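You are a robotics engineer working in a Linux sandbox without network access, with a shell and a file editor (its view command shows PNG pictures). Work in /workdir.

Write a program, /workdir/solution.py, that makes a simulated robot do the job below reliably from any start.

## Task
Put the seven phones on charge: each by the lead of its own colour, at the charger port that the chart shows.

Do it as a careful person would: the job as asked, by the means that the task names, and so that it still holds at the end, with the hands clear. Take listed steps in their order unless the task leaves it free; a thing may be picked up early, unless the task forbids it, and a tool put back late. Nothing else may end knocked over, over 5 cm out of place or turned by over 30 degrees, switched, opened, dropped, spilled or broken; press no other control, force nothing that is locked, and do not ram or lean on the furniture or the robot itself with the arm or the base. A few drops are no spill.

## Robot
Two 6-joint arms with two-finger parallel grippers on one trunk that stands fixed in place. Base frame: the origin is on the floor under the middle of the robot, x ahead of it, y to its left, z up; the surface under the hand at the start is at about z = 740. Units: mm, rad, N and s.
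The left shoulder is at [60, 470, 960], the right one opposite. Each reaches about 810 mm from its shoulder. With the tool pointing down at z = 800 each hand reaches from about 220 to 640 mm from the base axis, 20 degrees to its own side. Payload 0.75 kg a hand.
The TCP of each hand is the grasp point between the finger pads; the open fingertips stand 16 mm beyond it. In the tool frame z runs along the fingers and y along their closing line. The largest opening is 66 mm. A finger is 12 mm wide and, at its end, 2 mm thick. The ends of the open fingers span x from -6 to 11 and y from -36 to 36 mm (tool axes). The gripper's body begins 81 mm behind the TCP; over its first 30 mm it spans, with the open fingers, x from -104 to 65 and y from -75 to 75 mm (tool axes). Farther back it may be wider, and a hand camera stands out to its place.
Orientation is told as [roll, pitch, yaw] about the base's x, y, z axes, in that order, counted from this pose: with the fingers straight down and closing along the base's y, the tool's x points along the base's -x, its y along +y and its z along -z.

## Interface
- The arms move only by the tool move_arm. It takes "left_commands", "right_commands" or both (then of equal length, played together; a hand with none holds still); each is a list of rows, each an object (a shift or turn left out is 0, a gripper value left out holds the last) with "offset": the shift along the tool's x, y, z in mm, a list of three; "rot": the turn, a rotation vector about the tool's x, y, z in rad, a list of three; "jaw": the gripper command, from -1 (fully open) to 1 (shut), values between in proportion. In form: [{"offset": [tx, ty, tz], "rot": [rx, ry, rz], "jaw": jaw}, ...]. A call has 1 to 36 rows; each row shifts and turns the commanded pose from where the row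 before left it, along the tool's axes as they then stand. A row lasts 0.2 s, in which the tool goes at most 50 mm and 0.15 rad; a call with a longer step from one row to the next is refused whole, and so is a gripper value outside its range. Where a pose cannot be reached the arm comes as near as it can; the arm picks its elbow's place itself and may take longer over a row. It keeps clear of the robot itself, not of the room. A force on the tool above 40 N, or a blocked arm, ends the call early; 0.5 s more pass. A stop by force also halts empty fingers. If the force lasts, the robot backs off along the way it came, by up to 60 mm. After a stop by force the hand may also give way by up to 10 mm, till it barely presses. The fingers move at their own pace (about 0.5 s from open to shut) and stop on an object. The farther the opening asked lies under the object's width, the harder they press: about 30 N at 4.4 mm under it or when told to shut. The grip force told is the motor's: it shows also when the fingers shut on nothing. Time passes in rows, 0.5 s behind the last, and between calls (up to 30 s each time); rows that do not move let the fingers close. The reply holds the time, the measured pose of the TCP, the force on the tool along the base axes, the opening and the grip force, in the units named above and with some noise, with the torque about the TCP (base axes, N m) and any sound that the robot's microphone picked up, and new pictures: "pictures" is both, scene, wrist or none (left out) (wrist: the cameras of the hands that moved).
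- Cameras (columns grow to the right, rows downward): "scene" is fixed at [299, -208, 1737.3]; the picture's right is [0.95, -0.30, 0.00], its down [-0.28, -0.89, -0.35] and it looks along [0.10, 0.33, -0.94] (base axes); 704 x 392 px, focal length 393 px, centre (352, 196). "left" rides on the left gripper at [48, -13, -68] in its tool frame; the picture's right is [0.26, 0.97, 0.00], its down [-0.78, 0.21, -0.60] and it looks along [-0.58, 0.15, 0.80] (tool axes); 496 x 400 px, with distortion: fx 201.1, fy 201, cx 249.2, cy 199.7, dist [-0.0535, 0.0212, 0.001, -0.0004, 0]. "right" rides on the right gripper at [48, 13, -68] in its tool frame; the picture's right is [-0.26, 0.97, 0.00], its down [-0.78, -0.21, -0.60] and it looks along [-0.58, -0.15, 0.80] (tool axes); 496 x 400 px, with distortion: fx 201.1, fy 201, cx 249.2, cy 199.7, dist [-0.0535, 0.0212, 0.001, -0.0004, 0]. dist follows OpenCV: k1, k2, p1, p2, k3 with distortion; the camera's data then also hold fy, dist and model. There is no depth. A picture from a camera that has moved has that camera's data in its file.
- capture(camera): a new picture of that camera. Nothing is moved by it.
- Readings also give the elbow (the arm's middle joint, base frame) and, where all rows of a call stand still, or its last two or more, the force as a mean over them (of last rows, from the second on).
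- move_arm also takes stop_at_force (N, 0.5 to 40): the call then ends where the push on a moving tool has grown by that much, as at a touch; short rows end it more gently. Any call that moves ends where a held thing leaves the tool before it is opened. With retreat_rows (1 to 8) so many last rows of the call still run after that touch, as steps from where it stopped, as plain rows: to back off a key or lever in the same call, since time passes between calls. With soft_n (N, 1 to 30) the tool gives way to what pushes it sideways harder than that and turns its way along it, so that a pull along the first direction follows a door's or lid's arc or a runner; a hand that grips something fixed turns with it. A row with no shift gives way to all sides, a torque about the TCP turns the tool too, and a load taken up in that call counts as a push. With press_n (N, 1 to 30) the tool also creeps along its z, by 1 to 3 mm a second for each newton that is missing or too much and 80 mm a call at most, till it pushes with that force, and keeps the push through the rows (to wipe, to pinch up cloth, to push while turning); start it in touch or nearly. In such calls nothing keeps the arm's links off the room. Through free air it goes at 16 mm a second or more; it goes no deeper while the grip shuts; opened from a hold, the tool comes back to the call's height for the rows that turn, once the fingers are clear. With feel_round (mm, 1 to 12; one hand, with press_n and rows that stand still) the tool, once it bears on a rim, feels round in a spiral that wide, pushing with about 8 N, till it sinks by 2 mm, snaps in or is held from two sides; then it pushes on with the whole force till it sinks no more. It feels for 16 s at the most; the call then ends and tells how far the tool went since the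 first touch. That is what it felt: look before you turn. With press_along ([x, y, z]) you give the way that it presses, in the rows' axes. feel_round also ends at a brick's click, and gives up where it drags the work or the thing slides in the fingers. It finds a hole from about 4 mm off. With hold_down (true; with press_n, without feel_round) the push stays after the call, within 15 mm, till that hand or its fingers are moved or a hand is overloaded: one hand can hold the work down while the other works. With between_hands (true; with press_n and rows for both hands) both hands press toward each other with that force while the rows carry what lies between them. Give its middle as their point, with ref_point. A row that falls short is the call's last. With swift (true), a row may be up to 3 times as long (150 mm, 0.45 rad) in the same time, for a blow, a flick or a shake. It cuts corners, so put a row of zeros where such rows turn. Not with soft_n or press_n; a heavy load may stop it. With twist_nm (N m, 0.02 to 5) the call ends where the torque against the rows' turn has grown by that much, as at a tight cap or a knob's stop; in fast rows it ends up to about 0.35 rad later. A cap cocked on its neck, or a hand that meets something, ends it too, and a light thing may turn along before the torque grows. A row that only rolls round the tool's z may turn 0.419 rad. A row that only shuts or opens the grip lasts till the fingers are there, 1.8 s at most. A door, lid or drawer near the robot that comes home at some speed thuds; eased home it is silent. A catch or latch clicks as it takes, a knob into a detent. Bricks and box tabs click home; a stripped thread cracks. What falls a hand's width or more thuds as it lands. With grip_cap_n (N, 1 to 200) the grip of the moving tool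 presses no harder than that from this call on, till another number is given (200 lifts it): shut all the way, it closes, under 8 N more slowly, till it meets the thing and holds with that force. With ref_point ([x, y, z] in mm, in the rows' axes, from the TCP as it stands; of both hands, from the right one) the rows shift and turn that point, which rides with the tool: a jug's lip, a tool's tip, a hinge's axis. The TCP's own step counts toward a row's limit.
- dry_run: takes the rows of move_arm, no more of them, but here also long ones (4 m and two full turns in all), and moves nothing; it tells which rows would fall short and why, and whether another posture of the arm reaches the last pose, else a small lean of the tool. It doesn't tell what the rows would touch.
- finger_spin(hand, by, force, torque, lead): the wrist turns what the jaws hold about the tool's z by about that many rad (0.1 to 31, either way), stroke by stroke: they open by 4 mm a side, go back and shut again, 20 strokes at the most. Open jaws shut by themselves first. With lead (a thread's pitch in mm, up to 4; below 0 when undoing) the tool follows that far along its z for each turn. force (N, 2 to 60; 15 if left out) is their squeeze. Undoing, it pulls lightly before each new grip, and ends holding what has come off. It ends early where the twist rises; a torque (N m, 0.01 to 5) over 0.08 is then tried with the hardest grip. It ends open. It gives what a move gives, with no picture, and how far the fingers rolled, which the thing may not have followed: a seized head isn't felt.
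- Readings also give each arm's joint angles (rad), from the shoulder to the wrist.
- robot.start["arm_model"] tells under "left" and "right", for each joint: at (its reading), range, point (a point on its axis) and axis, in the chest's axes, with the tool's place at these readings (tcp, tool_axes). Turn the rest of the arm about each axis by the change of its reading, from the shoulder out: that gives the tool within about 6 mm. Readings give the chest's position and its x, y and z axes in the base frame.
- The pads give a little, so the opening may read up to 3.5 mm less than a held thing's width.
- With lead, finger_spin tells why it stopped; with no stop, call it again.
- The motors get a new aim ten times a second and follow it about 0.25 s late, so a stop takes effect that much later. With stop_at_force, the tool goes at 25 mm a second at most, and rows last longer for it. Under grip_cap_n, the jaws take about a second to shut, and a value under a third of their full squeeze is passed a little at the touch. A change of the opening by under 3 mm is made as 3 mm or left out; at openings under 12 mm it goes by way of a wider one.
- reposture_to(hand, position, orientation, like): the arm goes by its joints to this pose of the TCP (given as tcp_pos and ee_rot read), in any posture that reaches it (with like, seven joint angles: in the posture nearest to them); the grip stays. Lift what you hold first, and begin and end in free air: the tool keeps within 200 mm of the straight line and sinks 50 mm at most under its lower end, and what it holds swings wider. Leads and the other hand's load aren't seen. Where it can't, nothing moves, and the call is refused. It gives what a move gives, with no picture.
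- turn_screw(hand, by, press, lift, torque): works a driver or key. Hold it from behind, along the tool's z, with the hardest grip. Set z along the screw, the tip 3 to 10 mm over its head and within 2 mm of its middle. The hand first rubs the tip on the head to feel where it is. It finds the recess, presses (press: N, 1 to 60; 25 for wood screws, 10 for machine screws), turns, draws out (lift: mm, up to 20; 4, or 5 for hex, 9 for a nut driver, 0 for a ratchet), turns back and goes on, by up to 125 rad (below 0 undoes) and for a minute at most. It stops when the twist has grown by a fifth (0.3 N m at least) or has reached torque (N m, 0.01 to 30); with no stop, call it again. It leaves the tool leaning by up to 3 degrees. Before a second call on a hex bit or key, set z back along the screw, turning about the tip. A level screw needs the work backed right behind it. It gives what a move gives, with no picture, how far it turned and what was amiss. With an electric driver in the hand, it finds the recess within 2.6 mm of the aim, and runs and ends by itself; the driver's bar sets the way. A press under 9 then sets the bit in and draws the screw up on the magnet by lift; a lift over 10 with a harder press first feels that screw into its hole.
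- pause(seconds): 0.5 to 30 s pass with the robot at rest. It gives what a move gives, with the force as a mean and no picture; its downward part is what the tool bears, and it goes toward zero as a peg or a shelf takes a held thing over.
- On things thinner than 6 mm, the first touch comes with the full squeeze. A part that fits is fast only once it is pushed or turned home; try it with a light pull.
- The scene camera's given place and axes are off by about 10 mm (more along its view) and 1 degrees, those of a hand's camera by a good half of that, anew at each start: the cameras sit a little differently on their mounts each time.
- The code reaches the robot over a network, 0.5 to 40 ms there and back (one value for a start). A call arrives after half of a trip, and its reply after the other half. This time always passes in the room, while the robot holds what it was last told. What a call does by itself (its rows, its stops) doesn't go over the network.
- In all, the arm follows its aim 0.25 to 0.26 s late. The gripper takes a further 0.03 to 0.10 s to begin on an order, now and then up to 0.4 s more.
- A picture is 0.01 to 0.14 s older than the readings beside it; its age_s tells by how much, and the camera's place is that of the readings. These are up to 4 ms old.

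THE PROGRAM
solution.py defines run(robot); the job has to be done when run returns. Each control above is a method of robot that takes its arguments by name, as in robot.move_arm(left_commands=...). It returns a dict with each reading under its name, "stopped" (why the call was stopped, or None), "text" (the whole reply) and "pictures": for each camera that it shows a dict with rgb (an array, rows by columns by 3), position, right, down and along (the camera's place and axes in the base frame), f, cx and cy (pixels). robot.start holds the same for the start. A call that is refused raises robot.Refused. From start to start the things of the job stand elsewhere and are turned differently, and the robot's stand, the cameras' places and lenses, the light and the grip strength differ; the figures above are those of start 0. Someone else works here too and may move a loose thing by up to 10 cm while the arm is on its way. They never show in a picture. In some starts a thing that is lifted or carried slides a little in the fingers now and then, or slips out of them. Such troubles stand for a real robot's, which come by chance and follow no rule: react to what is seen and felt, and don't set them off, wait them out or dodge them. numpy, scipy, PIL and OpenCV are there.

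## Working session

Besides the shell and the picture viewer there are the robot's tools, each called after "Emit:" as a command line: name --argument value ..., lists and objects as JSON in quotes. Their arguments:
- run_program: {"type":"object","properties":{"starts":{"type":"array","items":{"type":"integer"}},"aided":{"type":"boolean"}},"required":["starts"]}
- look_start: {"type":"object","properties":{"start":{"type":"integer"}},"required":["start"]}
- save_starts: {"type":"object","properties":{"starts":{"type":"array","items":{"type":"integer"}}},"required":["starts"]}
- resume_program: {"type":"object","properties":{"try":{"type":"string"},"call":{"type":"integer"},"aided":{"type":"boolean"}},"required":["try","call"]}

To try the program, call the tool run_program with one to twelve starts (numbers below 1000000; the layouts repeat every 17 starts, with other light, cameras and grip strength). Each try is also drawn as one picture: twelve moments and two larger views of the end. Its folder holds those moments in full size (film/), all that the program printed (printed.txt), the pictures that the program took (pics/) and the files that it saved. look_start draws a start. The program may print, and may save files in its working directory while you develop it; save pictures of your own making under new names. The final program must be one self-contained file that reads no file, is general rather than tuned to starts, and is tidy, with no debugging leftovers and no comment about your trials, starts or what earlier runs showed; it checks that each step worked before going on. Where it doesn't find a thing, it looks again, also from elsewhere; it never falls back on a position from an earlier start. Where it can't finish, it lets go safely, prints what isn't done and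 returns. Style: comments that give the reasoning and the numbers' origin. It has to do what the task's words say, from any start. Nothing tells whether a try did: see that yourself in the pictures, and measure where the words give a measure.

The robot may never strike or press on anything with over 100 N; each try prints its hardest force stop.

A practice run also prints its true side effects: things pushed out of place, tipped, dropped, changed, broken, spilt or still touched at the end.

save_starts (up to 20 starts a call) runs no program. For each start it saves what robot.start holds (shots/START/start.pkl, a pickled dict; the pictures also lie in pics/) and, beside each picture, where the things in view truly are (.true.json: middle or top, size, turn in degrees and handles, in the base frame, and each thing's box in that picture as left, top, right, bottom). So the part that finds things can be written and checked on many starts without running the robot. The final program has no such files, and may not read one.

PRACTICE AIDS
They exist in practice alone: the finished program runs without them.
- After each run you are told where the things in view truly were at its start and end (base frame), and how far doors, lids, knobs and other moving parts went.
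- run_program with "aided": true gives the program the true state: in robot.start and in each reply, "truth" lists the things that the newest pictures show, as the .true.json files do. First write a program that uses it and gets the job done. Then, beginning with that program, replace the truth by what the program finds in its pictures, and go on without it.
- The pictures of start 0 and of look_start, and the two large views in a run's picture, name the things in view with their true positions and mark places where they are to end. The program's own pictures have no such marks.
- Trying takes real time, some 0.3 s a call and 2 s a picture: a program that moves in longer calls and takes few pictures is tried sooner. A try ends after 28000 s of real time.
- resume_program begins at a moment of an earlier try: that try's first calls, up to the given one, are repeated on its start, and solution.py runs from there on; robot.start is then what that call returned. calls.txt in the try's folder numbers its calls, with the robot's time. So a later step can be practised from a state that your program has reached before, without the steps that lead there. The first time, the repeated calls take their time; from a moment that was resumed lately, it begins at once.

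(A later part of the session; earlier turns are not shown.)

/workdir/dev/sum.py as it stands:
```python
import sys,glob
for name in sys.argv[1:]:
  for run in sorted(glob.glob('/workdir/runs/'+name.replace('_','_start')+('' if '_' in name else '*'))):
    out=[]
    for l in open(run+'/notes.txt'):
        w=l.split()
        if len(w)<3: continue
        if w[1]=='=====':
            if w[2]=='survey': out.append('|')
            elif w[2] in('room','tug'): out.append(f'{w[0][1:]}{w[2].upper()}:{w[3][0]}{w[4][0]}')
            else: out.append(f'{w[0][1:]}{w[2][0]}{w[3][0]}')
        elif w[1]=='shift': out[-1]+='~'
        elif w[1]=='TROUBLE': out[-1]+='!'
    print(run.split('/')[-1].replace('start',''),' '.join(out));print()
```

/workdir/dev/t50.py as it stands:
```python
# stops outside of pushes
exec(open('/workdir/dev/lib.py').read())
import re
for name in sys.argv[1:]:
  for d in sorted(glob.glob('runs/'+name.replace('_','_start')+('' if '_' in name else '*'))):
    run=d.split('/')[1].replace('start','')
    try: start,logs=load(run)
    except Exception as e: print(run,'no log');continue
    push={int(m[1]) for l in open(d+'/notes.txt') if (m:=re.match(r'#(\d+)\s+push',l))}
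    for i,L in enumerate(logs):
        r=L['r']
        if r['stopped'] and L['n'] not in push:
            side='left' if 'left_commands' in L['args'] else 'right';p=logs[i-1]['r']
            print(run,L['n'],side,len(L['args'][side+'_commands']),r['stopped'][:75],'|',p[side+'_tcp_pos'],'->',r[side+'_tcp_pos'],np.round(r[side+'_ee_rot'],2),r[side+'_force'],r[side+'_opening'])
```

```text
truly, at the start (base frame, mm): red lead middle [384.0, 207.0, 742.0]; wide red plug middle [481.0, 257.0, 744.0], turned -75.0 degrees; narrow red plug middle [491.0, 212.0, 744.0], turned -75.0 degrees; white lead middle [396.0, 467.0, 742.0]; wide white plug middle [502.0, 434.0, 744.0], turned -120.0 degrees; narrow white plug middle [477.0, 395.0, 744.0], turned -120.0 degrees; green lead middle [384.0, 98.0, 744.0]; wide green plug middle [487.0, 132.0, 744.0], turned -85.0 degrees; narrow green plug middle [492.0, 87.0, 744.0], turned -86.0 degrees; yellow lead middle [301.0, 98.0, 744.0]; wide yellow plug middle [405.0, 138.0, 744.0], turned -83.0 degrees; narrow yellow plug middle [408.0, 91.0, 744.0], turned -79.0 degrees; blue lead middle [392.0, -180.0, 742.0]; wide blue plug middle [477.0, -134.0, 744.0], turned -54.0 degrees; narrow blue plug middle [503.0, -172.0, 744.0], turned -54.0 degrees; purple lead middle [364.0, 53.0, 743.0]
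truly, at the end (base frame, mm): red lead middle [448.0, 275.0, 762.0]; wide red plug middle [500.0, 182.0, 760.0], turned -91.0 degrees; narrow red plug middle [550.0, 342.0, 796.0], turned -88.0 degrees; white lead middle [440.0, 278.0, 764.0]; wide white plug middle [500.0, 228.0, 760.0], turned -90.0 degrees; narrow white plug middle [550.0, 258.0, 796.0], turned -90.0 degrees; green lead middle [456.0, 93.0, 758.0]; wide green plug middle [500.0, 44.0, 760.0], turned 89.0 degrees; narrow green plug middle [550.0, 175.0, 795.0], turned 88.0 degrees; yellow lead middle [461.0, 60.0, 762.0]; wide yellow plug middle [499.0, 135.0, 760.0], turned -85.0 degrees; narrow yellow plug middle [550.0, 90.0, 795.0], turned -90.0 degrees; blue lead middle [427.0, 43.0, 762.0]; wide blue plug middle [500.0, 90.0, 760.0], turned -91.0 degrees; narrow blue plug middle [550.0, 6.0, 795.0], turned -90.0 degrees; purple lead middle [445.0, -21.0, 759.0]
The narrow purple plug: the plug cannot be made out between the fingers.
The narrow purple plug: stopped in row 2 (right hand): the force on the tool passed its limit at 40 N (the readings are from after the stop); the commanded pose is now the measured one.
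The narrow blue plug: stopped in row 4 (left hand): the force on the tool passed its limit at 40 N (the readings are from after the stop); the commanded pose is now the measured one.
The narrow blue plug: stopped in row 5 (left hand): the force on the tool passed its limit at 40 N (the readings are from after the stop); the commanded pose is now the measured one.
The narrow blue plug: stopped in row 4 (right hand): the force on the tool passed its limit at 40 N (the readings are from after the stop); the commanded pose is now the measured one.
The narrow blue plug: stopped in row 3 (left hand): the force on the tool passed its limit at 40 N (the readings are from after the stop); the commanded pose is now the measured one.
The narrow blue plug: stopped in row 4 (left hand): the force on the tool passed its limit at 40 N (the readings are from after the stop); the commanded pose is now the measured one.
The narrow blue plug: stopped in row 4 (left hand): the force on the tool passed its limit at 40 N (the readings are from after the stop); the commanded pose is now the measured one.
The narrow blue plug: stopped in row 4 (left hand): the force on the tool passed its limit at 40 N (the readings are from after the stop); the commanded pose is now the measured one.
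The narrow blue plug: stopped in row 4 (left hand): the force on the tool passed its limit at 40 N (the readings are from after the stop); the commanded pose is now the measured one.
The narrow blue plug: stopped in row 4 (left hand): the force on the tool passed its limit at 40 N (the readings are from after the stop); the commanded pose is now the measured one.
The narrow blue plug: stopped in row 4 (left hand): the force on the tool passed its limit at 40 N (the readings are from after the stop); the commanded pose is now the measured one.
The narrow blue plug: stopped in row 15 (right hand): the force on the tool changed by as much as was asked; the commanded pose now lies on the row's line, as far along as the tool got.
All seven phones are on charge.

start 49: the program ran to its end; ended at 1706 s after 960 calls; force stops 7, the hardest at 40 N; side effects: none; picture: runs/027_start49/film.png
truly, at the start (base frame, mm): red lead middle [384.0, 207.0, 742.0]; wide red plug middle [481.0, 257.0, 744.0], turned -75.0 degrees; narrow red plug middle [491.0, 212.0, 744.0], turned -75.0 degrees; white lead middle [396.0, 467.0, 742.0]; wide white plug middle [502.0, 434.0, 744.0], turned -120.0 degrees; narrow white plug middle [477.0, 395.0, 744.0], turned -120.0 degrees; green lead middle [384.0, 98.0, 744.0]; wide green plug middle [487.0, 132.0, 744.0], turned -85.0 degrees; narrow green plug middle [492.0, 87.0, 744.0], turned -86.0 degrees; yellow lead middle [301.0, 98.0, 744.0]; wide yellow plug middle [405.0, 138.0, 744.0], turned -83.0 degrees; narrow yellow plug middle [408.0, 91.0, 744.0], turned -79.0 degrees; blue lead middle [392.0, -180.0, 742.0]; wide blue plug middle [477.0, -134.0, 744.0], turned -54.0 degrees; narrow blue plug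 middle [503.0, -172.0, 744.0], turned -54.0 degrees; purple lead middle [364.0, 53.0, 743.0]
truly, at the end (base frame, mm): red lead middle [448.0, 275.0, 762.0]; wide red plug middle [500.0, 182.0, 760.0], turned -90.0 degrees; narrow red plug middle [550.0, 342.0, 795.0], turned -89.0 degrees; white lead middle [441.0, 280.0, 764.0]; wide white plug middle [500.0, 228.0, 760.0], turned -91.0 degrees; narrow white plug middle [550.0, 258.0, 796.0], turned -91.0 degrees; green lead middle [464.0, 88.0, 770.0]; wide green plug middle [500.0, 44.0, 760.0], turned 91.0 degrees; narrow green plug middle [550.0, 174.0, 796.0], turned 91.0 degrees; yellow lead middle [440.0, 71.0, 760.0]; wide yellow plug middle [500.0, 136.0, 760.0], turned -90.0 degrees; narrow yellow plug middle [550.0, 90.0, 795.0], turned -92.0 degrees; blue lead middle [427.0, 39.0, 761.0]; wide blue plug middle [500.0, 90.0, 760.0], turned -89.0 degrees; narrow blue plug middle [550.0, 6.0, 795.0], turned -90.0 degrees; purple lead middle [447.0, -27.0, 756.0]
The narrow purple plug: the plug cannot be made out between the fingers.
The wide purple plug: stopped in row 6 (left hand): the held thing left the tool; the commanded pose is now the measured one.
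The narrow yellow plug: the fingers shut on something else than the plug alone.
The narrow blue plug: stopped in row 5 (left hand): the force on the tool passed its limit at 40 N (the readings are from after the stop); the commanded pose is now the measured one.
The narrow green plug: stopped in row 4 (left hand): the held thing left the tool; the commanded pose is now the measured one.
All seven phones are on charge.

start 21: the program ran to its end; ended at 4597 s after 2231 calls; force stops 8, the hardest at 40 N; side effects: ms stage was pushed out of place; picture: runs/027_start21/film.png
truly, at the start (base frame, mm): red lead middle [314.0, 289.0, 744.0]; wide red plug middle [409.0, 346.0, 745.0], turned -72.0 degrees; narrow red plug middle [422.0, 297.0, 744.0], turned -71.0 degrees; white lead middle [276.0, 388.0, 742.0]; wide white plug middle [347.0, 472.0, 744.0], turned -53.0 degrees; narrow white plug middle [374.0, 434.0, 744.0], turned -53.0 degrees; green lead middle [391.0, 71.0, 743.0]; wide green plug middle [470.0, 147.0, 744.0], turned -59.0 degrees; narrow green plug middle [492.0, 107.0, 744.0], turned -59.0 degrees; yellow lead middle [368.0, 282.0, 742.0]; wide yellow plug middle [470.0, 241.0, 744.0], turned -123.0 degrees; narrow yellow plug middle [443.0, 204.0, 744.0], turned -124.0 degrees; blue lead middle [285.0, -118.0, 742.0]; wide blue plug middle [370.0, -48.0, 744.0], turned -62.0 degrees; narrow blue plug middle [389.0, -89.0, 744.0], turned -62.0 degrees; purple lead middle [362.0, 37.0, 743.0]
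truly, at the end (base frame, mm): red lead middle [448.0, 325.0, 761.0]; wide red plug middle [500.0, 232.0, 760.0], turned -90.0 degrees; narrow red plug middle [550.0, 392.0, 795.0], turned -90.0 degrees; white lead middle [440.0, 328.0, 764.0]; wide white plug middle [500.0, 278.0, 760.0], turned -90.0 degrees; narrow white plug middle [550.0, 308.0, 795.0], turned -90.0 degrees; green lead middle [342.0, 46.0, 748.0]; wide green plug middle [500.0, 94.0, 760.0], turned -91.0 degrees; narrow green plug middle [283.0, 55.0, 747.0], turned -92.0 degrees; yellow lead middle [446.0, 134.0, 759.0]; wide yellow plug middle [500.0, 186.0, 760.0], turned -90.0 degrees; narrow yellow plug middle [550.0, 140.0, 795.0], turned -91.0 degrees; blue lead middle [347.0, 120.0, 751.0]; wide blue plug middle [500.0, 140.0, 760.0], turned -89.0 degrees; narrow blue plug middle [367.0, 67.0, 747.0], turned -95.0 degrees; purple lead middle [435.0, -1.0, 762.0]
 in row 3 (left hand): the force on the tool passed its limit at 40 N (the readings are from after the stop); the commanded pose is now the measured one.
The narrow blue plug: stopped in row 4 (left hand): the force on the tool passed its limit at 40 N (the readings are from after the stop); the commanded pose is now the measured one.
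The narrow blue plug: stopped in row 3 (left hand): the force on the tool passed its limit at 40 N (the readings are from after the stop); the commanded pose is now the measured one.
The narrow blue plug: stopped in row 3 (left hand): the force on the tool passed its limit at 40 N (the readings are from after the stop); the commanded pose is now the measured one.
The narrow green plug: the plug is not to be seen.
The narrow green plug: the fingers are 6.8 mm apart, which is not the plug's width.
The narrow green plug: the plug is not to be seen.
The narrow green plug: the fingers are 6.8 mm apart, which is not the plug's width.
The narrow blue plug: the left hand stopped short.
While laying the plug down, the left hand stopped short.
The narrow blue plug: the fingers are 7.8 mm apart, which is not the plug's width.
The narrow blue plug: the fingers are 7.8 mm apart, which is not the plug's width.
The narrow blue plug: the fingers are 7.8 mm apart, which is not the plug's width.
The wide purple plug: the fingers shut on something else than the plug alone.
The narrow green plug: the plug is not to be seen.
The narrow green plug: the fingers are 6.8 mm apart, which is not the plug's width.
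The narrow green plug: the fingers are 6.8 mm apart, which is not the plug's width.
The narrow blue plug: the plug cannot be made out between the fingers.
The narrow blue plug: the fingers are 6.8 mm apart, which is not the plug's width.
The narrow blue plug: the fingers are 6.8 mm apart, which is not the plug's width.
The narrow blue plug: the fingers are 6.8 mm apart, which is not the plug's width.
The narrow blue plug: neither it nor its cord lies where a hand can take it.
The narrow blue plug: the fingers are 6.8 mm apart, which is not the plug's width.
The narrow blue plug: the fingers are 6.8 mm apart, which is not the plug's width.
The narrow blue plug: the fingers are 6.8 mm apart, which is not the plug's width.
The narrow blue plug: the fingers are 6.8 mm apart, which is not the plug's width.
The narrow blue plug: the fingers are 6.8 mm apart, which is not the plug's width.
Not plugged in: the narrow green plug, the narrow blue plug.

start 38: the program ran to its end; ended at 4036 s after 2072 calls; force stops 12, the hardest at 40 N; side effects: none; picture: runs/027_start38/film.png
truly, at the start (base frame, mm): red lead middle [314.0, 288.0, 744.0]; wide red plug middle [409.0, 346.0, 745.0], turned -72.0 degrees; narrow red plug middle [423.0, 297.0, 744.0], turned -71.0 degrees; white lead middle [276.0, 388.0, 742.0]; wide white plug middle [347.0, 472.0, 744.0], turned -53.0 degrees; narrow white plug middle [374.0, 434.0, 744.0], turned -53.0 degrees; green lead middle [391.0, 71.0, 743.0]; wide green plug middle [470.0, 147.0, 744.0], turned -59.0 degrees; narrow green plug middle [492.0, 107.0, 744.0], turned -60.0 degrees; yellow lead middle [369.0, 282.0, 742.0]; wide yellow plug middle [471.0, 241.0, 744.0], turned -123.0 degrees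; narrow yellow plug middle [444.0, 203.0, 744.0], turned -124.0 degrees; blue lead middle [285.0, -118.0, 742.0]; wide blue plug middle [370.0, -48.0, 744.0], turned -62.0 degrees; narrow blue plug middle [389.0, -89.0, 744.0], turned -62.0 degrees; purple lead middle [362.0, 37.0, 743.0]
truly, at the end (base frame, mm): red lead middle [448.0, 325.0, 762.0]; wide red plug middle [500.0, 232.0, 760.0], turned -90.0 degrees; narrow red plug middle [550.0, 392.0, 796.0], turned -89.0 degrees; white lead middle [440.0, 329.0, 763.0]; wide white plug middle [500.0, 278.0, 760.0], turned -91.0 degrees; narrow white plug middle [550.0, 308.0, 795.0], turned -90.0 degrees; green lead middle [378.0, 71.0, 749.0]; wide green plug middle [500.0, 94.0, 760.0], turned -89.0 degrees; narrow green plug middle [325.0, 146.0, 747.0], turned -52.0 degrees; yellow lead middle [436.0, 136.0, 782.0]; wide yellow plug middle [500.0, 186.0, 760.0], turned -89.0 degrees; narrow yellow plug middle [550.0, 140.0, 795.0], turned -90.0 degrees; blue lead middle [437.0, 70.0, 759.0]; wide blue plug middle [500.0, 140.0, 760.0], turned -89.0 degrees; narrow blue plug middle [550.0, 56.0, 795.0], turned -91.0 degrees; purple lead middle [390.0, -37.0, 748.0]
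plug's width.
The narrow purple plug: the fingers are 7.0 mm apart, which is not the plug's width.
The narrow green plug: the plug is not to be seen.
The narrow green plug: the right hand stopped short.
The narrow green plug: the left hand stopped short.
While laying the plug down, the left hand stopped short.
The narrow green plug: the fingers are 7.0 mm apart, which is not the plug's width.
The narrow green plug: the fingers are 7.0 mm apart, which is not the plug's width.
The narrow green plug: the fingers are 7.0 mm apart, which is not the plug's width.
The narrow green plug: stopped in row 4 (left hand): the force on the tool passed its limit at 40 N (the readings are from after the stop); the commanded pose is now the measured one.
The narrow green plug: stopped in row 4 (left hand): the force on the tool passed its limit at 40 N (the readings are from after the stop); the commanded pose is now the measured one.
The narrow green plug: the fingers are 7.0 mm apart, which is not the plug's width.
The narrow green plug: the fingers are 7.0 mm apart, which is not the plug's width.
The narrow purple plug: the plug is not to be seen.
The narrow purple plug: the fingers are 6.9 mm apart, which is not the plug's width.
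The narrow purple plug: the fingers are 6.9 mm apart, which is not the plug's width.
The narrow purple plug: the fingers are 7.0 mm apart, which is not the plug's width.
The narrow green plug: the fingers are 7.0 mm apart, which is not the plug's width.
The narrow green plug: the fingers are 7.0 mm apart, which is not the plug's width.
The narrow green plug: stopped in row 12 (left hand): the force on the tool passed its limit at 40 N (the readings are from after the stop); the commanded pose is now the measured one.
The narrow green plug: the fingers are 7.0 mm apart, which is not the plug's width.
The narrow green plug: the fingers are 7.0 mm apart, which is not the plug's width.
The narrow green plug: the fingers are 7.0 mm apart, which is not the plug's width.
The narrow purple plug: the fingers are 7.0 mm apart, which is not the plug's width.
The narrow purple plug: the fingers are 7.0 mm apart, which is not the plug's width.
The narrow purple plug: the fingers are 7.0 mm apart, which is not the plug's width.
The narrow purple plug: the fingers are 7.0 mm apart, which is not the plug's width.
The narrow purple plug: the fingers are 7.0 mm apart, which is not the plug's width.
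Not plugged in: the narrow green plug, the narrow purple plug.

start 22: the program ran to its end; ended at 1451 s after 833 calls; force stops 5, the hardest at 40 N; side effects: none; picture: runs/027_start22/film.png
truly, at the start (base frame, mm): red lead middle [407.0, 319.0, 744.0]; wide red plug middle [498.0, 376.0, 744.0], turned -103.0 degrees; narrow red plug middle [486.0, 332.0, 744.0], turned -103.0 degrees; white lead middle [320.0, 286.0, 742.0]; wide white plug middle [417.0, 340.0, 744.0], turned -73.0 degrees; narrow white plug middle [428.0, 295.0, 744.0], turned -73.0 degrees; green lead middle [277.0, 87.0, 742.0]; wide green plug middle [387.0, 96.0, 744.0], turned -97.0 degrees; narrow green plug middle [378.0, 51.0, 744.0], turned -97.0 degrees; yellow lead middle [279.0, 150.0, 742.0]; wide yellow plug middle [386.0, 176.0, 744.0], turned -88.0 degrees; narrow yellow plug middle [385.0, 130.0, 744.0], turned -88.0 degrees; blue lead middle [376.0, -104.0, 742.0]; wide blue plug middle [481.0, -72.0, 744.0], turned -85.0 degrees; narrow blue plug middle [483.0, -118.0, 744.0], turned -85.0 degrees; purple lead middle [407.0, 50.0, 742.0]
truly, at the end (base frame, mm): red lead middle [456.0, 270.0, 764.0]; wide red plug middle [500.0, 182.0, 760.0], turned -90.0 degrees; narrow red plug middle [550.0, 342.0, 796.0], turned -90.0 degrees; white lead middle [428.0, 258.0, 788.0]; wide white plug middle [500.0, 228.0, 760.0], turned -90.0 degrees; narrow white plug middle [550.0, 258.0, 796.0], turned -90.0 degrees; green lead middle [443.0, 129.0, 762.0]; wide green plug middle [500.0, 44.0, 760.0], turned -91.0 degrees; narrow green plug middle [550.0, 173.0, 795.0], turned -88.0 degrees; yellow lead middle [429.0, 84.0, 762.0];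 wide yellow plug middle [501.0, 136.0, 760.0], turned -90.0 degrees; narrow yellow plug middle [550.0, 89.0, 795.0], turned -88.0 degrees; blue lead middle [428.0, 30.0, 759.0]; wide blue plug middle [500.0, 90.0, 760.0], turned -90.0 degrees; narrow blue plug middle [550.0, 6.0, 796.0], turned -92.0 degrees; purple lead middle [464.0, -123.0, 761.0]
The narrow blue plug: stopped in row 6 (left hand): the force on the tool passed its limit at 40 N (the readings are from after the stop); the commanded pose is now the measured one.
The wide purple plug: the fingers shut on something else than the plug alone.
All seven phones are on charge.

start 19: the program ran to its end; ended at 3351 s after 1767 calls; force stops 22, the hardest at 48 N; side effects: none; picture: runs/027_start19/film.png
truly, at the start (base frame, mm): red lead middle [339.0, 298.0, 742.0]; wide red plug middle [449.0, 303.0, 744.0], turned -99.0 degrees; narrow red plug middle [440.0, 258.0, 744.0], turned -99.0 degrees; white lead middle [412.0, 377.0, 742.0]; wide white plug middle [485.0, 460.0, 744.0], turned -54.0 degrees; narrow white plug middle [511.0, 422.0, 744.0], turned -54.0 degrees; green lead middle [379.0, 160.0, 743.0]; wide green plug middle [488.0, 155.0, 744.0], turned -104.0 degrees; narrow green plug middle [475.0, 111.0, 744.0], turned -102.0 degrees; yellow lead middle [286.0, 169.0, 743.0]; wide yellow plug middle [395.0, 201.0, 744.0], turned -84.0 degrees; narrow yellow plug middle [390.0, 155.0, 744.0], turned -85.0 degrees; blue lead middle [305.0, -130.0, 742.0]; wide blue plug middle [401.0, -78.0, 744.0], turned -74.0 degrees; narrow blue plug middle [412.0, -123.0, 744.0], turned -74.0 degrees; purple lead middle [295.0, -28.0, 742.0]
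truly, at the end (base frame, mm): red lead middle [431.0, 276.0, 765.0]; wide red plug middle [500.0, 182.0, 760.0], turned 89.0 degrees; narrow red plug middle [550.0, 342.0, 796.0], turned 90.0 degrees; white lead middle [438.0, 293.0, 762.0]; wide white plug middle [499.0, 229.0, 760.0], turned -95.0 degrees; narrow white plug middle [548.0, 262.0, 795.0], turned -107.0 degrees; green lead middle [363.0, 115.0, 752.0]; wide green plug middle [500.0, 44.0, 760.0], turned -92.0 degrees; narrow green plug middle [363.0, 202.0, 747.0], turned -116.0 degrees; yellow lead middle [435.0, 133.0, 767.0]; wide yellow plug middle [500.0, 136.0, 760.0], turned -89.0 degrees; narrow yellow plug middle [550.0, 90.0, 795.0], turned 88.0 degrees; blue lead middle [425.0, 45.0, 760.0]; wide blue plug middle [500.0, 90.0, 760.0], turned -89.0 degrees; narrow blue plug middle [550.0, 6.0, 795.0], turned -91.0 degrees; purple lead middle [431.0, -93.0, 763.0]
the commanded pose is now the measured one.
The narrow red plug: stopped in row 3 (left hand): the force on the tool passed its limit at 45 N (the readings are from after the stop); the commanded pose is now the measured one.
The narrow red plug: stopped in row 4 (left hand): the force on the tool passed its limit at 40 N (the readings are from after the stop); the commanded pose is now the measured one.
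The narrow purple plug: stopped in row 3 (right hand): the force on the tool passed its limit at 40 N (the readings are from after the stop); the commanded pose is now the measured one.
The narrow purple plug: stopped in row 2 (right hand): the force on the tool passed its limit at 40 N (the readings are from after the stop); the commanded pose is now the measured one.
The wide yellow plug: the plug is not where it was seen.
The wide yellow plug: the plug is not where it was seen.
The wide red plug: stopped in row 18 (left hand): the force on the tool changed by as much as was asked; the commanded pose now lies on the row's line, as far along as the tool got.
The wide red plug: stopped in row 15 (left hand): the force on the tool changed by as much as was asked; the commanded pose now lies on the row's line, as far along as the tool got.
The narrow green plug: the left hand cannot reach [ 6. 92. 66.].
The narrow green plug: the left hand cannot reach [-3. 90. 61.].
The narrow green plug: the left hand cannot reach [ 6. 92. 64.].
The narrow green plug: the fingers are 6.7 mm apart, which is not the plug's width.
The narrow green plug: the fingers are 6.9 mm apart, which is not the plug's width.
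The narrow green plug: the fingers are 6.9 mm apart, which is not the plug's width.
The narrow green plug: the fingers are 7.0 mm apart, which is not the plug's width.
The narrow green plug: the fingers are 6.9 mm apart, which is not the plug's width.
The narrow green plug: the fingers are 7.0 mm apart, which is not the plug's width.
The narrow green plug: the fingers are 7.0 mm apart, which is not the plug's width.
The narrow green plug: the fingers are 6.9 mm apart, which is not the plug's width.
The narrow green plug: the fingers are 6.9 mm apart, which is not the plug's width.
The narrow green plug: the fingers are 6.9 mm apart, which is not the plug's width.
The narrow green plug: the fingers are 6.9 mm apart, which is not the plug's width.
The narrow green plug: the fingers are 6.9 mm apart, which is not the plug's width.
Not plugged in: the narrow green plug.

start 23: the program crashed; ended at 4 s after 2 calls; force stops 0; side effects: none; picture: runs/027_start23/film.png
truly, at the start (base frame, mm): red lead middle [377.0, 193.0, 743.0]; wide red plug middle [484.0, 220.0, 744.0], turned -88.0 degrees; narrow red plug middle [482.0, 174.0, 744.0], turned -88.0 degrees; white lead middle [364.0, 413.0, 742.0]; wide white plug middle [462.0, 466.0, 744.0], turned -74.0 degrees; narrow white plug middle [472.0, 421.0, 744.0], turned -74.0 degrees; green lead middle [326.0, 59.0, 742.0]; wide green plug middle [431.0, 93.0, 744.0], turned -84.0 degrees; narrow green plug middle [434.0, 47.0, 744.0], turned -84.0 degrees; yellow lead middle [302.0, 206.0, 743.0]; wide yellow plug middle [411.0, 198.0, 745.0], turned -107.0 degrees; narrow yellow plug middle [396.0, 151.0, 744.0], turned -112.0 degrees; blue lead middle [411.0, -187.0, 746.0]; wide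 blue plug middle [513.0, -151.0, 744.0], turned -82.0 degrees; narrow blue plug middle [517.0, -196.0, 744.0], turned -82.0 degrees; purple lead middle [320.0, -63.0, 742.0]
truly, at the end (base frame, mm): red lead middle [377.0, 193.0, 743.0]; wide red plug middle [484.0, 220.0, 744.0], turned -88.0 degrees; narrow red plug middle [482.0, 174.0, 744.0], turned -88.0 degrees; white lead middle [364.0, 413.0, 742.0]; wide white plug middle [462.0, 466.0, 744.0], turned -74.0 degrees; narrow white plug middle [472.0, 421.0, 744.0], turned -74.0 degrees; green lead middle [326.0, 59.0, 742.0]; wide green plug middle [431.0, 93.0, 744.0], turned -84.0 degrees; narrow green plug middle [434.0, 47.0, 744.0], turned -84.0 degrees; yellow lead middle [302.0, 206.0, 743.0]; wide yellow plug middle [411.0, 198.0, 745.0], turned -107.0 degrees; narrow yellow plug middle [396.0, 151.0, 744.0], turned -112.0 degrees; blue lead middle [411.0, -187.0, 746.0]; wide blue plug middle [513.0, -151.0, 744.0], turned -82.0 degrees; narrow blue plug middle [517.0, -196.0, 744.0], turned -82.0 degrees; purple lead middle [320.0, -63.0, 742.0]
Traceback (most recent call last):
  File "solution.py", line 1927, in run
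    else: job.prepare()  #dev
          ~~~~~~~~~~~^^
  File "solution.py", line 1903, in prepare
    self.calibrate(arm)
    ~~~~~~~~~~~~~~^^^^^
  File "solution.py", line 1318, in calibrate
    self.find_mount(self.use(arm))
    ~~~~~~~~~~~~~~~^^^^^^^^^^^^^^^
  File "solution.py", line 1284, in find_mount
    shots = [(arm.picture(), arm.opening)]
              ~~~~~~~~~~~^^
  File "solution.py", line 849, in picture
    picture.balanced = (picture.rgb * WOOD / self.wood).astype(np.float32)
                        ~~~~~~~~~~~~~~~~~~~^~~~~~~~~~~
TypeError: unsupported operand type(s) for /: 'float' and 'NoneType'

start 25: the program ran to its end; ended at 1549 s after 879 calls; force stops 1, the hardest at 40 N; side effects: none; picture: runs/027_start25/film.png
truly, at the start (base frame, mm): red lead middle [250.0, 216.0, 742.0]; wide red plug middle [326.0, 295.0, 744.0], turned -56.0 degrees; narrow red plug middle [350.0, 256.0, 744.0], turned -56.0 degrees; white lead middle [345.0, 347.0, 742.0]; wide white plug middle [452.0, 372.0, 744.0], turned -89.0 degrees; narrow white plug middle [451.0, 326.0, 744.0], turned -89.0 degrees; green lead middle [278.0, 82.0, 742.0]; wide green plug middle [380.0, 123.0, 744.0], turned -80.0 degrees; narrow green plug middle [385.0, 78.0, 744.0], turned -80.0 degrees; yellow lead middle [357.0, 119.0, 743.0]; wide yellow plug middle [463.0, 148.0, 744.0], turned -88.0 degrees; narrow yellow plug middle [463.0, 102.0, 744.0], turned -88.0 degrees; blue lead middle [284.0, -134.0, 742.0]; wide blue plug middle [382.0, -85.0, 744.0], turned -76.0 degrees; narrow blue plug middle [391.0, -130.0, 744.0], turned -76.0 degrees; purple lead middle [288.0, -60.0, 742.0]
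truly, at the end (base frame, mm): red lead middle [448.0, 275.0, 761.0]; wide red plug middle [500.0, 182.0, 760.0], turned -92.0 degrees; narrow red plug middle [550.0, 341.0, 796.0], turned -87.0 degrees; white lead middle [440.0, 278.0, 765.0]; wide white plug middle [500.0, 228.0, 760.0], turned -90.0 degrees; narrow white plug middle [550.0, 258.0, 796.0], turned -90.0 degrees; green lead middle [450.0, 122.0, 756.0]; wide green plug middle [500.0, 45.0, 760.0], turned -94.0 degrees; narrow green plug middle [550.0, 174.0, 796.0], turned -90.0 degrees; yellow lead middle [429.0, 85.0, 762.0]; wide yellow plug middle [500.0, 136.0, 760.0], turned -89.0 degrees; narrow yellow plug middle [550.0, 90.0, 795.0], turned -90.0 degrees; blue lead middle [428.0, 29.0, 760.0]; wide blue plug middle [500.0, 90.0, 760.0], turned -90.0 degrees; narrow blue plug middle [550.0, 6.0, 795.0], turned -90.0 degrees; purple lead middle [431.0, -92.0, 761.0]
The narrow green plug: the left hand stopped short.
The narrow yellow plug: the fingers shut on something else than the plug alone.
All seven phones are on charge.

start 31: the program ran to its end; ended at 2065 s after 1154 calls; force stops 15, the hardest at 40 N; side effects: ms stage was pushed out of place; picture: runs/027_start31/film.png
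truly, at the start (base frame, mm): red lead middle [306.0, 299.0, 742.0]; wide red plug middle [415.0, 314.0, 744.0], turned -94.0 degrees; narrow red plug middle [409.0, 269.0, 744.0], turned -94.0 degrees; white lead middle [296.0, 457.0, 742.0]; wide white plug middle [406.0, 447.0, 744.0], turned -107.0 degrees; narrow white plug middle [390.0, 404.0, 744.0], turned -107.0 degrees; green lead middle [406.0, 144.0, 742.0]; wide green plug middle [484.0, 222.0, 744.0], turned -89.0 degrees; narrow green plug middle [482.0, 176.0, 744.0], turned -89.0 degrees; yellow lead middle [301.0, 222.0, 742.0]; wide yellow plug middle [406.0, 187.0, 744.0], turned -121.0 degrees; narrow yellow plug middle [380.0, 148.0, 744.0], turned -121.0 degrees; blue lead middle [257.0, -80.0, 742.0]; wide blue plug middle [366.0, -93.0, 744.0], turned -109.0 degrees; narrow blue plug middle [349.0, -136.0, 744.0], turned -109.0 degrees; purple lead middle [330.0, -53.0, 742.0]
truly, at the end (base frame, mm): red lead middle [448.0, 275.0, 762.0]; wide red plug middle [500.0, 182.0, 760.0], turned -90.0 degrees; narrow red plug middle [550.0, 342.0, 796.0], turned -90.0 degrees; white lead middle [439.0, 278.0, 764.0]; wide white plug middle [500.0, 228.0, 760.0], turned -90.0 degrees; narrow white plug middle [550.0, 258.0, 795.0], turned -90.0 degrees; green lead middle [457.0, 119.0, 770.0]; wide green plug middle [500.0, 44.0, 760.0], turned -91.0 degrees; narrow green plug middle [550.0, 174.0, 796.0], turned -91.0 degrees; yellow lead middle [437.0, 75.0, 759.0]; wide yellow plug middle [500.0, 136.0, 760.0], turned -90.0 degrees; narrow yellow plug middle [550.0, 90.0, 795.0], turned -90.0 degrees; blue lead middle [426.0, 32.0, 761.0]; wide blue plug middle [500.0, 90.0, 760.0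], turned -90.0 degrees; narrow blue plug middle [550.0, 7.0, 796.0], turned -93.0 degrees; purple lead middle [434.0, -30.0, 766.0]
The narrow blue plug: stopped in row 4 (left hand): the force on the tool passed its limit at 40 N (the readings are from after the stop); the commanded pose is now the measured one.
The narrow blue plug: stopped in row 4 (left hand): the force on the tool passed its limit at 40 N (the readings are from after the stop); the commanded pose is now the measured one.
The narrow blue plug: stopped in row 5 (left hand): the force on the tool passed its limit at 40 N (the readings are from after the stop); the commanded pose is now the measured one.
The narrow blue plug: stopped in row 4 (left hand): the force on the tool passed its limit at 40 N (the readings are from after the stop); the commanded pose is now the measured one.
The narrow blue plug: stopped in row 4 (left hand): the force on the tool passed its limit at 40 N (the readings are from after the stop); the commanded pose is now the measured one.
The narrow green plug: stopped in row 4 (left hand): the force on the tool passed its limit at 40 N (the readings are from after the stop); the commanded pose is now the measured one.
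The narrow purple plug: stopped in row 4 (right hand): the force on the tool passed its limit at 40 N (the readings are from after the stop); the commanded pose is now the measured one.
The narrow purple plug: the fingers are 6.9 mm apart, which is not the plug's width.
The narrow purple plug: the fingers are 6.9 mm apart, which is not the plug's width.
The narrow purple plug: the fingers are 6.9 mm apart, which is not the plug's width.
The narrow purple plug: the fingers are 6.9 mm apart, which is not the plug's width.
The narrow blue plug: stopped in row 5 (left hand): the force on the tool passed its limit at 40 N (the readings are from after the stop); the commanded pose is now the measured one.
All seven phones are on charge.
```

```bash
cd /workdir && mkdir -p old/src_027 && cp src/*.py old/src_027/ && python dev/sum.py 027 | cut -c1-900; python dev/t50.py 027 | sed 's/stopped in row/r/; s/(left hand)//; s/(right hand)//; s/the force on the tool//' | cut -c1-190 | head -70
```

```text
027_19 | 46ROOM:yn~ 65gw 100gn! 118gn! 148TUG:gn 162gn! 192gn! 228TUG:gn! 235gn! | 280rw! 291rw! 301TUG:rw! 309rw! 319rw! 329TUG:rw! 336rw! 346rn! 356rn! 366TUG:rn! 374rn! 384rn! 394TUG:rn! 401rn! | 420ROOM:bw~ 438ROOM:bn~ 457pn! 481pn! 505TUG:pn 519pn 554pw | 602yw! 613yw~! 631TUG:yw 645yw 685yn | 749ROOM:rw~ 768ROOM:rn~ 786ww 820wn | 865bw~ 883bw 919bn | 970ow 1031on | 1081rw! 1099rw! 1128TUG:rw 1142rw~ 1160rw 1197rn 1216rn | 1261gn! 1283gn! 1317TUG:gn 1331gn! 1352gn! 1386TUG:gn 1400gn! | 1439gn! 1470gn! 1500TUG:gn 1514gn! 1544gn! 1564TUG:gn 1578gn! | 1605gn! 1627gn! 1648TUG:gn 1662gn! 1692gn! 1722TUG:gn 1736gn! |

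027_21 | 30ROOM:yw~ 49ROOM:yn~ 68ROOM:gn~ 87gw 125gn! 143gn! 173TUG:gn 187gn~ 217gn! 247gn! 279TUG:gn | 302ROOM:gn! 316ROOM:gn~ 347bw~ 365bw 402bn! 429bn! 453TUG:bn 468bn! 500bn! 524TUG:bn 539bn! | 575ROOM:bn~ 594ROOM:yn~ 612yw 649yn | 694rw 732rn | 778ww 814wn | 856ROOM:pn 874pw 902pw 939pn | 983ROOM:bn 1003ROOM:bn 1022ROOM:gn 1052ow~ 1080ow 1115on | 1159gn~ 1191gn! 1205TUG:gn 1220gn! 1253gn! 1266TUG:gn 1281gn! | 1323bn! 1348bn 1382bn 1398bn! 1419TUG:bn 1434bn! 1465bn! | 1495pw! 1530pw 1559pw | 1604gn! 1618TUG:gn 1633gn! 1666gn 1697gn 1728gn~ 1760gn! | 1797bw 1839bn 1858bn! 1880bn! 1899TUG:bn 1915bn! 1947bn! 1979TUG:bn! | 1992bn! 2023bn! 2055TUG:bn 2070bn! 2101bn! 2133TUG:bn 2148bn! | 2189gn |

027_22 | 31ROOM:pn~ 50ROOM:gn 55bw~ 74bw 111bn! 137bn | 181ROOM:ww~ 200ROOM:wn~ 218rw 256rn | 304ww 339wn | 386ROOM:yw~ 405ROOM:yn~ 423ROOM:gn~ 441gw 477gn | 524pn 558pw! 583pw 613pw | 661yn 698yw | 745ow 780on |

027_19 233 left 4 r 4 :  passed its limit at 40  | [375.0, 176.8, 772.3] -> [375.4, 177.1, 772.5] [-0.01  0.    0.49] [-2.6, 1.3, 3.6] 15.4
027_19 289 left 4 r 3 :  passed its limit at 44  | [441.2, 301.3, 768.4] -> [441.5, 301.1, 768.7] [-0.02 -0.27  0.07] [-2.7, 1.4, 3.0] 27.2
027_19 299 left 4 r 3 :  passed its limit at 43  | [440.5, 300.9, 768.1] -> [440.9, 300.8, 768.4] [-0.01 -0.27  0.07] [-3.4, 2.3, 3.8] 27.2
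027_19 307 left 4 r 3 :  passed its limit at 48  | [411.1, 300.2, 771.3] -> [411.3, 300.3, 771.8] [-0.01 -0.02  0.09] [-1.5, -0.1, 0.9] 15.2
027_19 317 left 4 r 3 :  passed its limit at 43  | [440.7, 299.8, 768.2] -> [441.2, 299.7, 768.6] [-0.01 -0.26  0.09] [-3.1, 1.7, 3.7] 27.2
027_19 327 left 4 r 3 :  passed its limit at 43  | [440.0, 299.4, 768.2] -> [440.5, 299.2, 768.5] [-0.01 -0.26  0.09] [-3.6, 1.4, 3.5] 27.2
027_19 334 left 4 r 3 :  passed its limit at 41  | [318.4, 254.6, 771.6] -> [318.6, 254.5, 771.8] [-0.01 -0.01  0.09] [-0.7, 1.1, 2.6] 14.9
027_19 344 left 4 r 3 :  passed its limit at 42  | [440.1, 300.1, 768.3] -> [441.1, 299.9, 768.4] [-0.01 -0.26  0.09] [-2.6, 1.3, 3.2] 27.4
027_19 354 left 4 r 3 :  passed its limit at 42  | [436.2, 257.6, 768.1] -> [437.1, 257.4, 768.4] [-0.01 -0.26  0.06] [-1.6, 1.2, 0.7] 24.2
027_19 364 left 4 r 3 :  passed its limit at 41  | [435.3, 257.5, 768.5] -> [436.0, 257.2, 768.6] [-0.01 -0.26  0.05] [-1.2, 1.3, 1.9] 23.8
027_19 372 left 4 r 2 :  passed its limit at 40  | [416.9, 257.3, 771.4] -> [417.1, 257.4, 771.9] [-0.   -0.    0.01] [-1.1, 0.3, 0.5] 14.7
027_19 382 left 4 r 3 :  passed its limit at 40  | [436.6, 254.8, 768.3] -> [437.2, 254.3, 768.4] [-0.02 -0.26  0.09] [-2.5, 2.3, 1.3] 23.8
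027_19 392 left 4 r 4 :  passed its limit at 40  | [436.7, 254.4, 768.0] -> [437.8, 254.0, 768.3] [-0.01 -0.26  0.08] [-3.3, 1.7, 2.0] 24.0
027_19 399 left 4 r 3 :  passed its limit at 45  | [330.0, 299.0, 771.4] -> [330.3, 298.6, 771.5] [-0.01 -0.01 -0.02] [-0.6, 0.8, 3.1] 15.0
027_19 409 left 4 r 4 :  passed its limit at 40  | [435.5, 254.8, 767.8] -> [435.9, 254.6, 768.0] [-0.01 -0.27  0.09] [-2.9, 2.2, 1.2] 23.8
027_19 471 right 6 r 3 :  passed its limit at 40 | [494.2, -79.1, 798.9] -> [494.5, -75.0, 797.7] [-0.02 -0.4  -0.05] [4.4, 6.0, 2.3] 11.8
027_19 495 right 5 r 2 :  passed its limit at 40 | [495.0, -79.2, 799.2] -> [495.1, -75.3, 798.0] [-0.02 -0.41 -0.05] [5.0, 7.3, 2.2] 11.8
027_19 1094 left 20 r 18 :  changed by as much as  | [347.8, 317.8, 756.4] -> [316.2, 321.0, 773.6] [-0.07 -0.12 -0.  ] [2.2, -2.0, 1.1] 1.9
027_19 1123 left 15 r 15 :  changed by as much as  | [354.9, 331.1, 756.2] -> [356.7, 358.0, 770.8] [-0.04 -0.1  -0.01] [2.1, -3.4, 0.5] 1.4
027_21 418 left 6 r 4 :  passed its limit at 40  | [496.5, 53.3, 800.3] -> [500.5, 41.4, 798.2] [ 0.08 -0.53 -0.06] [7.4, -11.2, 0.2] 11.8
027_21 443 left 5 r 3 :  passed its limit at 40  | [494.1, 53.4, 798.9] -> [495.4, 45.7, 797.3] [ 0.08 -0.55 -0.06] [7.1, -9.8, 0.2] 11.8
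027_21 490 left 6 r 4 :  passed its limit at 40  | [494.5, 51.7, 798.3] -> [495.4, 43.0, 796.1] [ 0.09 -0.48 -0.06] [5.3, -8.5, 1.1] 11.8
027_21 514 left 5 r 3 :  passed its limit at 40  | [494.7, 51.9, 798.2] -> [495.4, 45.6, 797.0] [ 0.08 -0.57 -0.07] [6.5, -9.3, 0.8] 11.8
027_21 556 left 5 r 3 :  passed its limit at 40  | [494.4, 51.4, 798.8] -> [494.6, 47.5, 797.5] [ 0.09 -0.57 -0.06] [3.7, -7.7, 1.3] 11.8
027_22 127 left 6 r 6 :  passed its limit at 40  | [491.6, 7.1, 794.2] -> [492.2, -9.0, 795.5] [-0.   -0.54 -0.02] [4.9, -9.0, 2.8] 11.9Traceback (most recent call last):
  File "/workdir/dev/sum.py", line 5, in <module>
    for l in open(run+'/notes.txt'):
             ~~~~^^^^^^^^^^^^^^^^^^
FileNotFoundError: [Errno 2] No such file or directory: '/workdir/runs/027_start23/notes.txt'
Traceback (most recent call last):
  File "/workdir/dev/t50.py", line 9, in <module>
    push={int(m[1]) for l in open(d+'/notes.txt') if (m:=re.match(r'#(\d+)\s+push',l))}
                             ~~~~^^^^^^^^^^^^^^^^
FileNotFoundError: [Errno 2] No such file or directory: 'runs/027_start23/notes.txt'
```

```bash
cd /workdir; ls; wc -l src/*; touch runs/027_start23/notes.txt; diff -r old/src_025 src
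```

```text
dev
old
pics
runs
shots
solution.py
src
start0
v
   209 src/a_geom.py
   165 src/b_station.py
    52 src/c_hand.py
   242 src/c_plugs.py
    49 src/c_tags.py
   295 src/d_arm.py
   200 src/e_hold.py
   707 src/f_job.py
    22 src/g_run.py
  1941 total
diff -r old/src_025/a_geom.py src/a_geom.py
1a2
> from contextlib import suppress
diff -r old/src_025/d_arm.py src/d_arm.py
220c220,223
<         self.finish(self.rows_to(self.chain.forward(self.needs(hand))[0], pace), **more)
---
>         q = self.needs(hand)
>         if abs(q - self.q)[3] > 1.2:  # so near its dead point the wrist cannot keep up with a straight line
>             return self.swing(q, **more)
>         self.finish(self.rows_to(self.chain.forward(q)[0], pace), **more)
225c228,230
<         if np.linalg.norm(self.command.p - self.told.p) > 35:
---
>         # Sag and friction alone make up to 20 mm and 0.05 rad.
>         short = self.command.minus(self.told)
>         if np.linalg.norm(short[:3]) > 35 or np.linalg.norm(short[3:]) > 0.2:
260a266,270
>         # Rows are only steps, so after a stop the robot's command may differ from the one kept here.
>         with suppress(self.robot.Refused):
>             self.read(self.robot.reposture_to(
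>                 hand=self.side, position=self.command.p.tolist(), like=self.reply[f"{self.side}_joint angles"],
>                 orientation=Rotation.from_matrix(self.command.R @ DOWN).as_euler("xyz").tolist()))
diff -r old/src_025/e_hold.py src/e_hold.py
44,45c44,45
<     def __init__(self, end, grip, inside):
<         self.end, self.grip, self.inside = end, grip, inside
---
>     def __init__(self, end, grip, pose):
>         self.end, self.grip, self.inside = end, grip, grip.arm.hand.inv() @ pose
47a48,53
>         self.square()
> 
>     def square(self):
>         """The fingers centre and square a plug, and leave the rest of its pose as it was."""
>         square = aim([0, 0, 0], self.grip.lean).inv()
>         self.inside = square.moved(self.inside.minus(square) * [1, 0, 1, 0, 1, 0])
95c101,102
<             hand = rolled if self.arm.ease(rolled) > 0 else hand
---
>             if self.arm.ease(rolled) > 0 and abs(self.arm.needs(rolled) - self.arm.q).max() < 1.2:
>                 hand = rolled
107a115,116
>         if not self.askew:
>             self.square()  # a push may have set it flat
149,150c158,163
<         force, aside, missed = 0.0, np.zeros(3), False
<         while force < 38 and not (self.home or missed):
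---
>         force, aside, missed, bottomed = 0.0, np.zeros(3), False, False
>         while force < 38 and not (bottomed or missed):
>             # The latch takes a millimetre early, where the plug can still swing; one more step ends that.
>             bottomed, near_stop = self.home, np.linalg.norm(arm.force) > 33
>             if bottomed and near_stop:
>                 break
153c166
<             force += 2 if np.linalg.norm(arm.force) < 33 else jab
---
>             force += jab if near_stop else 4 if bottomed else 2
diff -r old/src_025/f_job.py src/f_job.py
172,174c172,177
<         mouth, prior, out = self.mouths[end], spread(3, 1, 0.7, 2 * DEG, 3 * DEG, 4 * DEG), np.inf
<         # Home, just out, or hanging by its tip; from above a droop hardly shows, so that has to fit much better.
<         guesses = [Pose(p=mouth - 0.5 * X), Pose(p=mouth - 5 * X), Pose(turn(-20 * DEG * Y), mouth - 5 * X)]
---
>         mouth, prior, found, out = self.mouths[end], spread(3, 1, 0.7, 2 * DEG, 3 * DEG, 4 * DEG), [], np.inf
>         # Home, just out, swung aside, or hanging by its tip. From above a droop hardly shows, so
>         # that guess has to fit much better than the others.
>         guesses = [(0, Pose(p=mouth - 0.5 * X)), (0.07, Pose(p=mouth - 5 * X)),
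>                    (0.25, Pose(turn(-20 * DEG * Y), mouth - 5 * X))]
>         guesses += [(0.15, Pose(turn(side * 20 * DEG * Z), mouth - 3 * X - side * Y)) for side in (-1, 1)]
177,178c180,181
<             fits = [fit_plug(picture, arm.camera, *end, guess, prior) for guess in guesses]
<             fit = fits[np.argmax([one.share - handicap for one, handicap in zip(fits, (0, 0.07, 0.25))])]
---
>             fits = [fit_plug(picture, arm.camera, *end, guess, prior) for _, guess in guesses]
>             fit = fits[np.argmax([one.share - handicap for one, (handicap, _) in zip(fits, guesses)])]
182,185c185,191
<                 return mouth[0] - fit.pose.p[0], fit.pose
<             if shows(picture, arm.camera, *end, Pose(p=mouth)):
<                 out = 2.5  # halfway between latched and not
<         return out, None
---
>                 found.append((mouth[0] - fit.pose.p[0], fit.pose))
>                 # That a plug is out takes a second view, since pulling at a latched one does harm.
>                 if found[0][0] < 3.2 or len(found) > 1:
>                     break
>             if fits[0].share > 0.35 and shows(picture, arm.camera, *end, Pose(p=mouth)):
>                 out = 2.5  # under cords; halfway between latched and not
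>         return min(found, key=lambda finding: finding[0], default=(out, None))
400,405c406,408
<         arm, hand = grip.arm, hand_at(end.plug, pose, grip)
<         arm.grip(0)
<         note('  shut', arm.opening, arm.reply[arm.side + '_grasp_force'], arm.hand.minus(hand) * SC)  #dev
<         # The fingers centre and square the plug, and leave the rest of its pose as it was.
<         square = hand.inv() @ Pose(turn(pose.heading * Z), pose.p)
<         self.hold = Hold(end, grip, square.moved((arm.hand.inv() @ pose).minus(square) * [1, 0, 1, 0, 1, 0]))
---
>         grip.arm.grip(0)
>         note('  shut', grip.arm.opening, grip.arm.reply[grip.arm.side + '_grasp_force'], grip.arm.hand.minus(hand_at(end.plug, pose, grip)) * SC)  #dev
>         self.hold = Hold(end, grip, pose)
```

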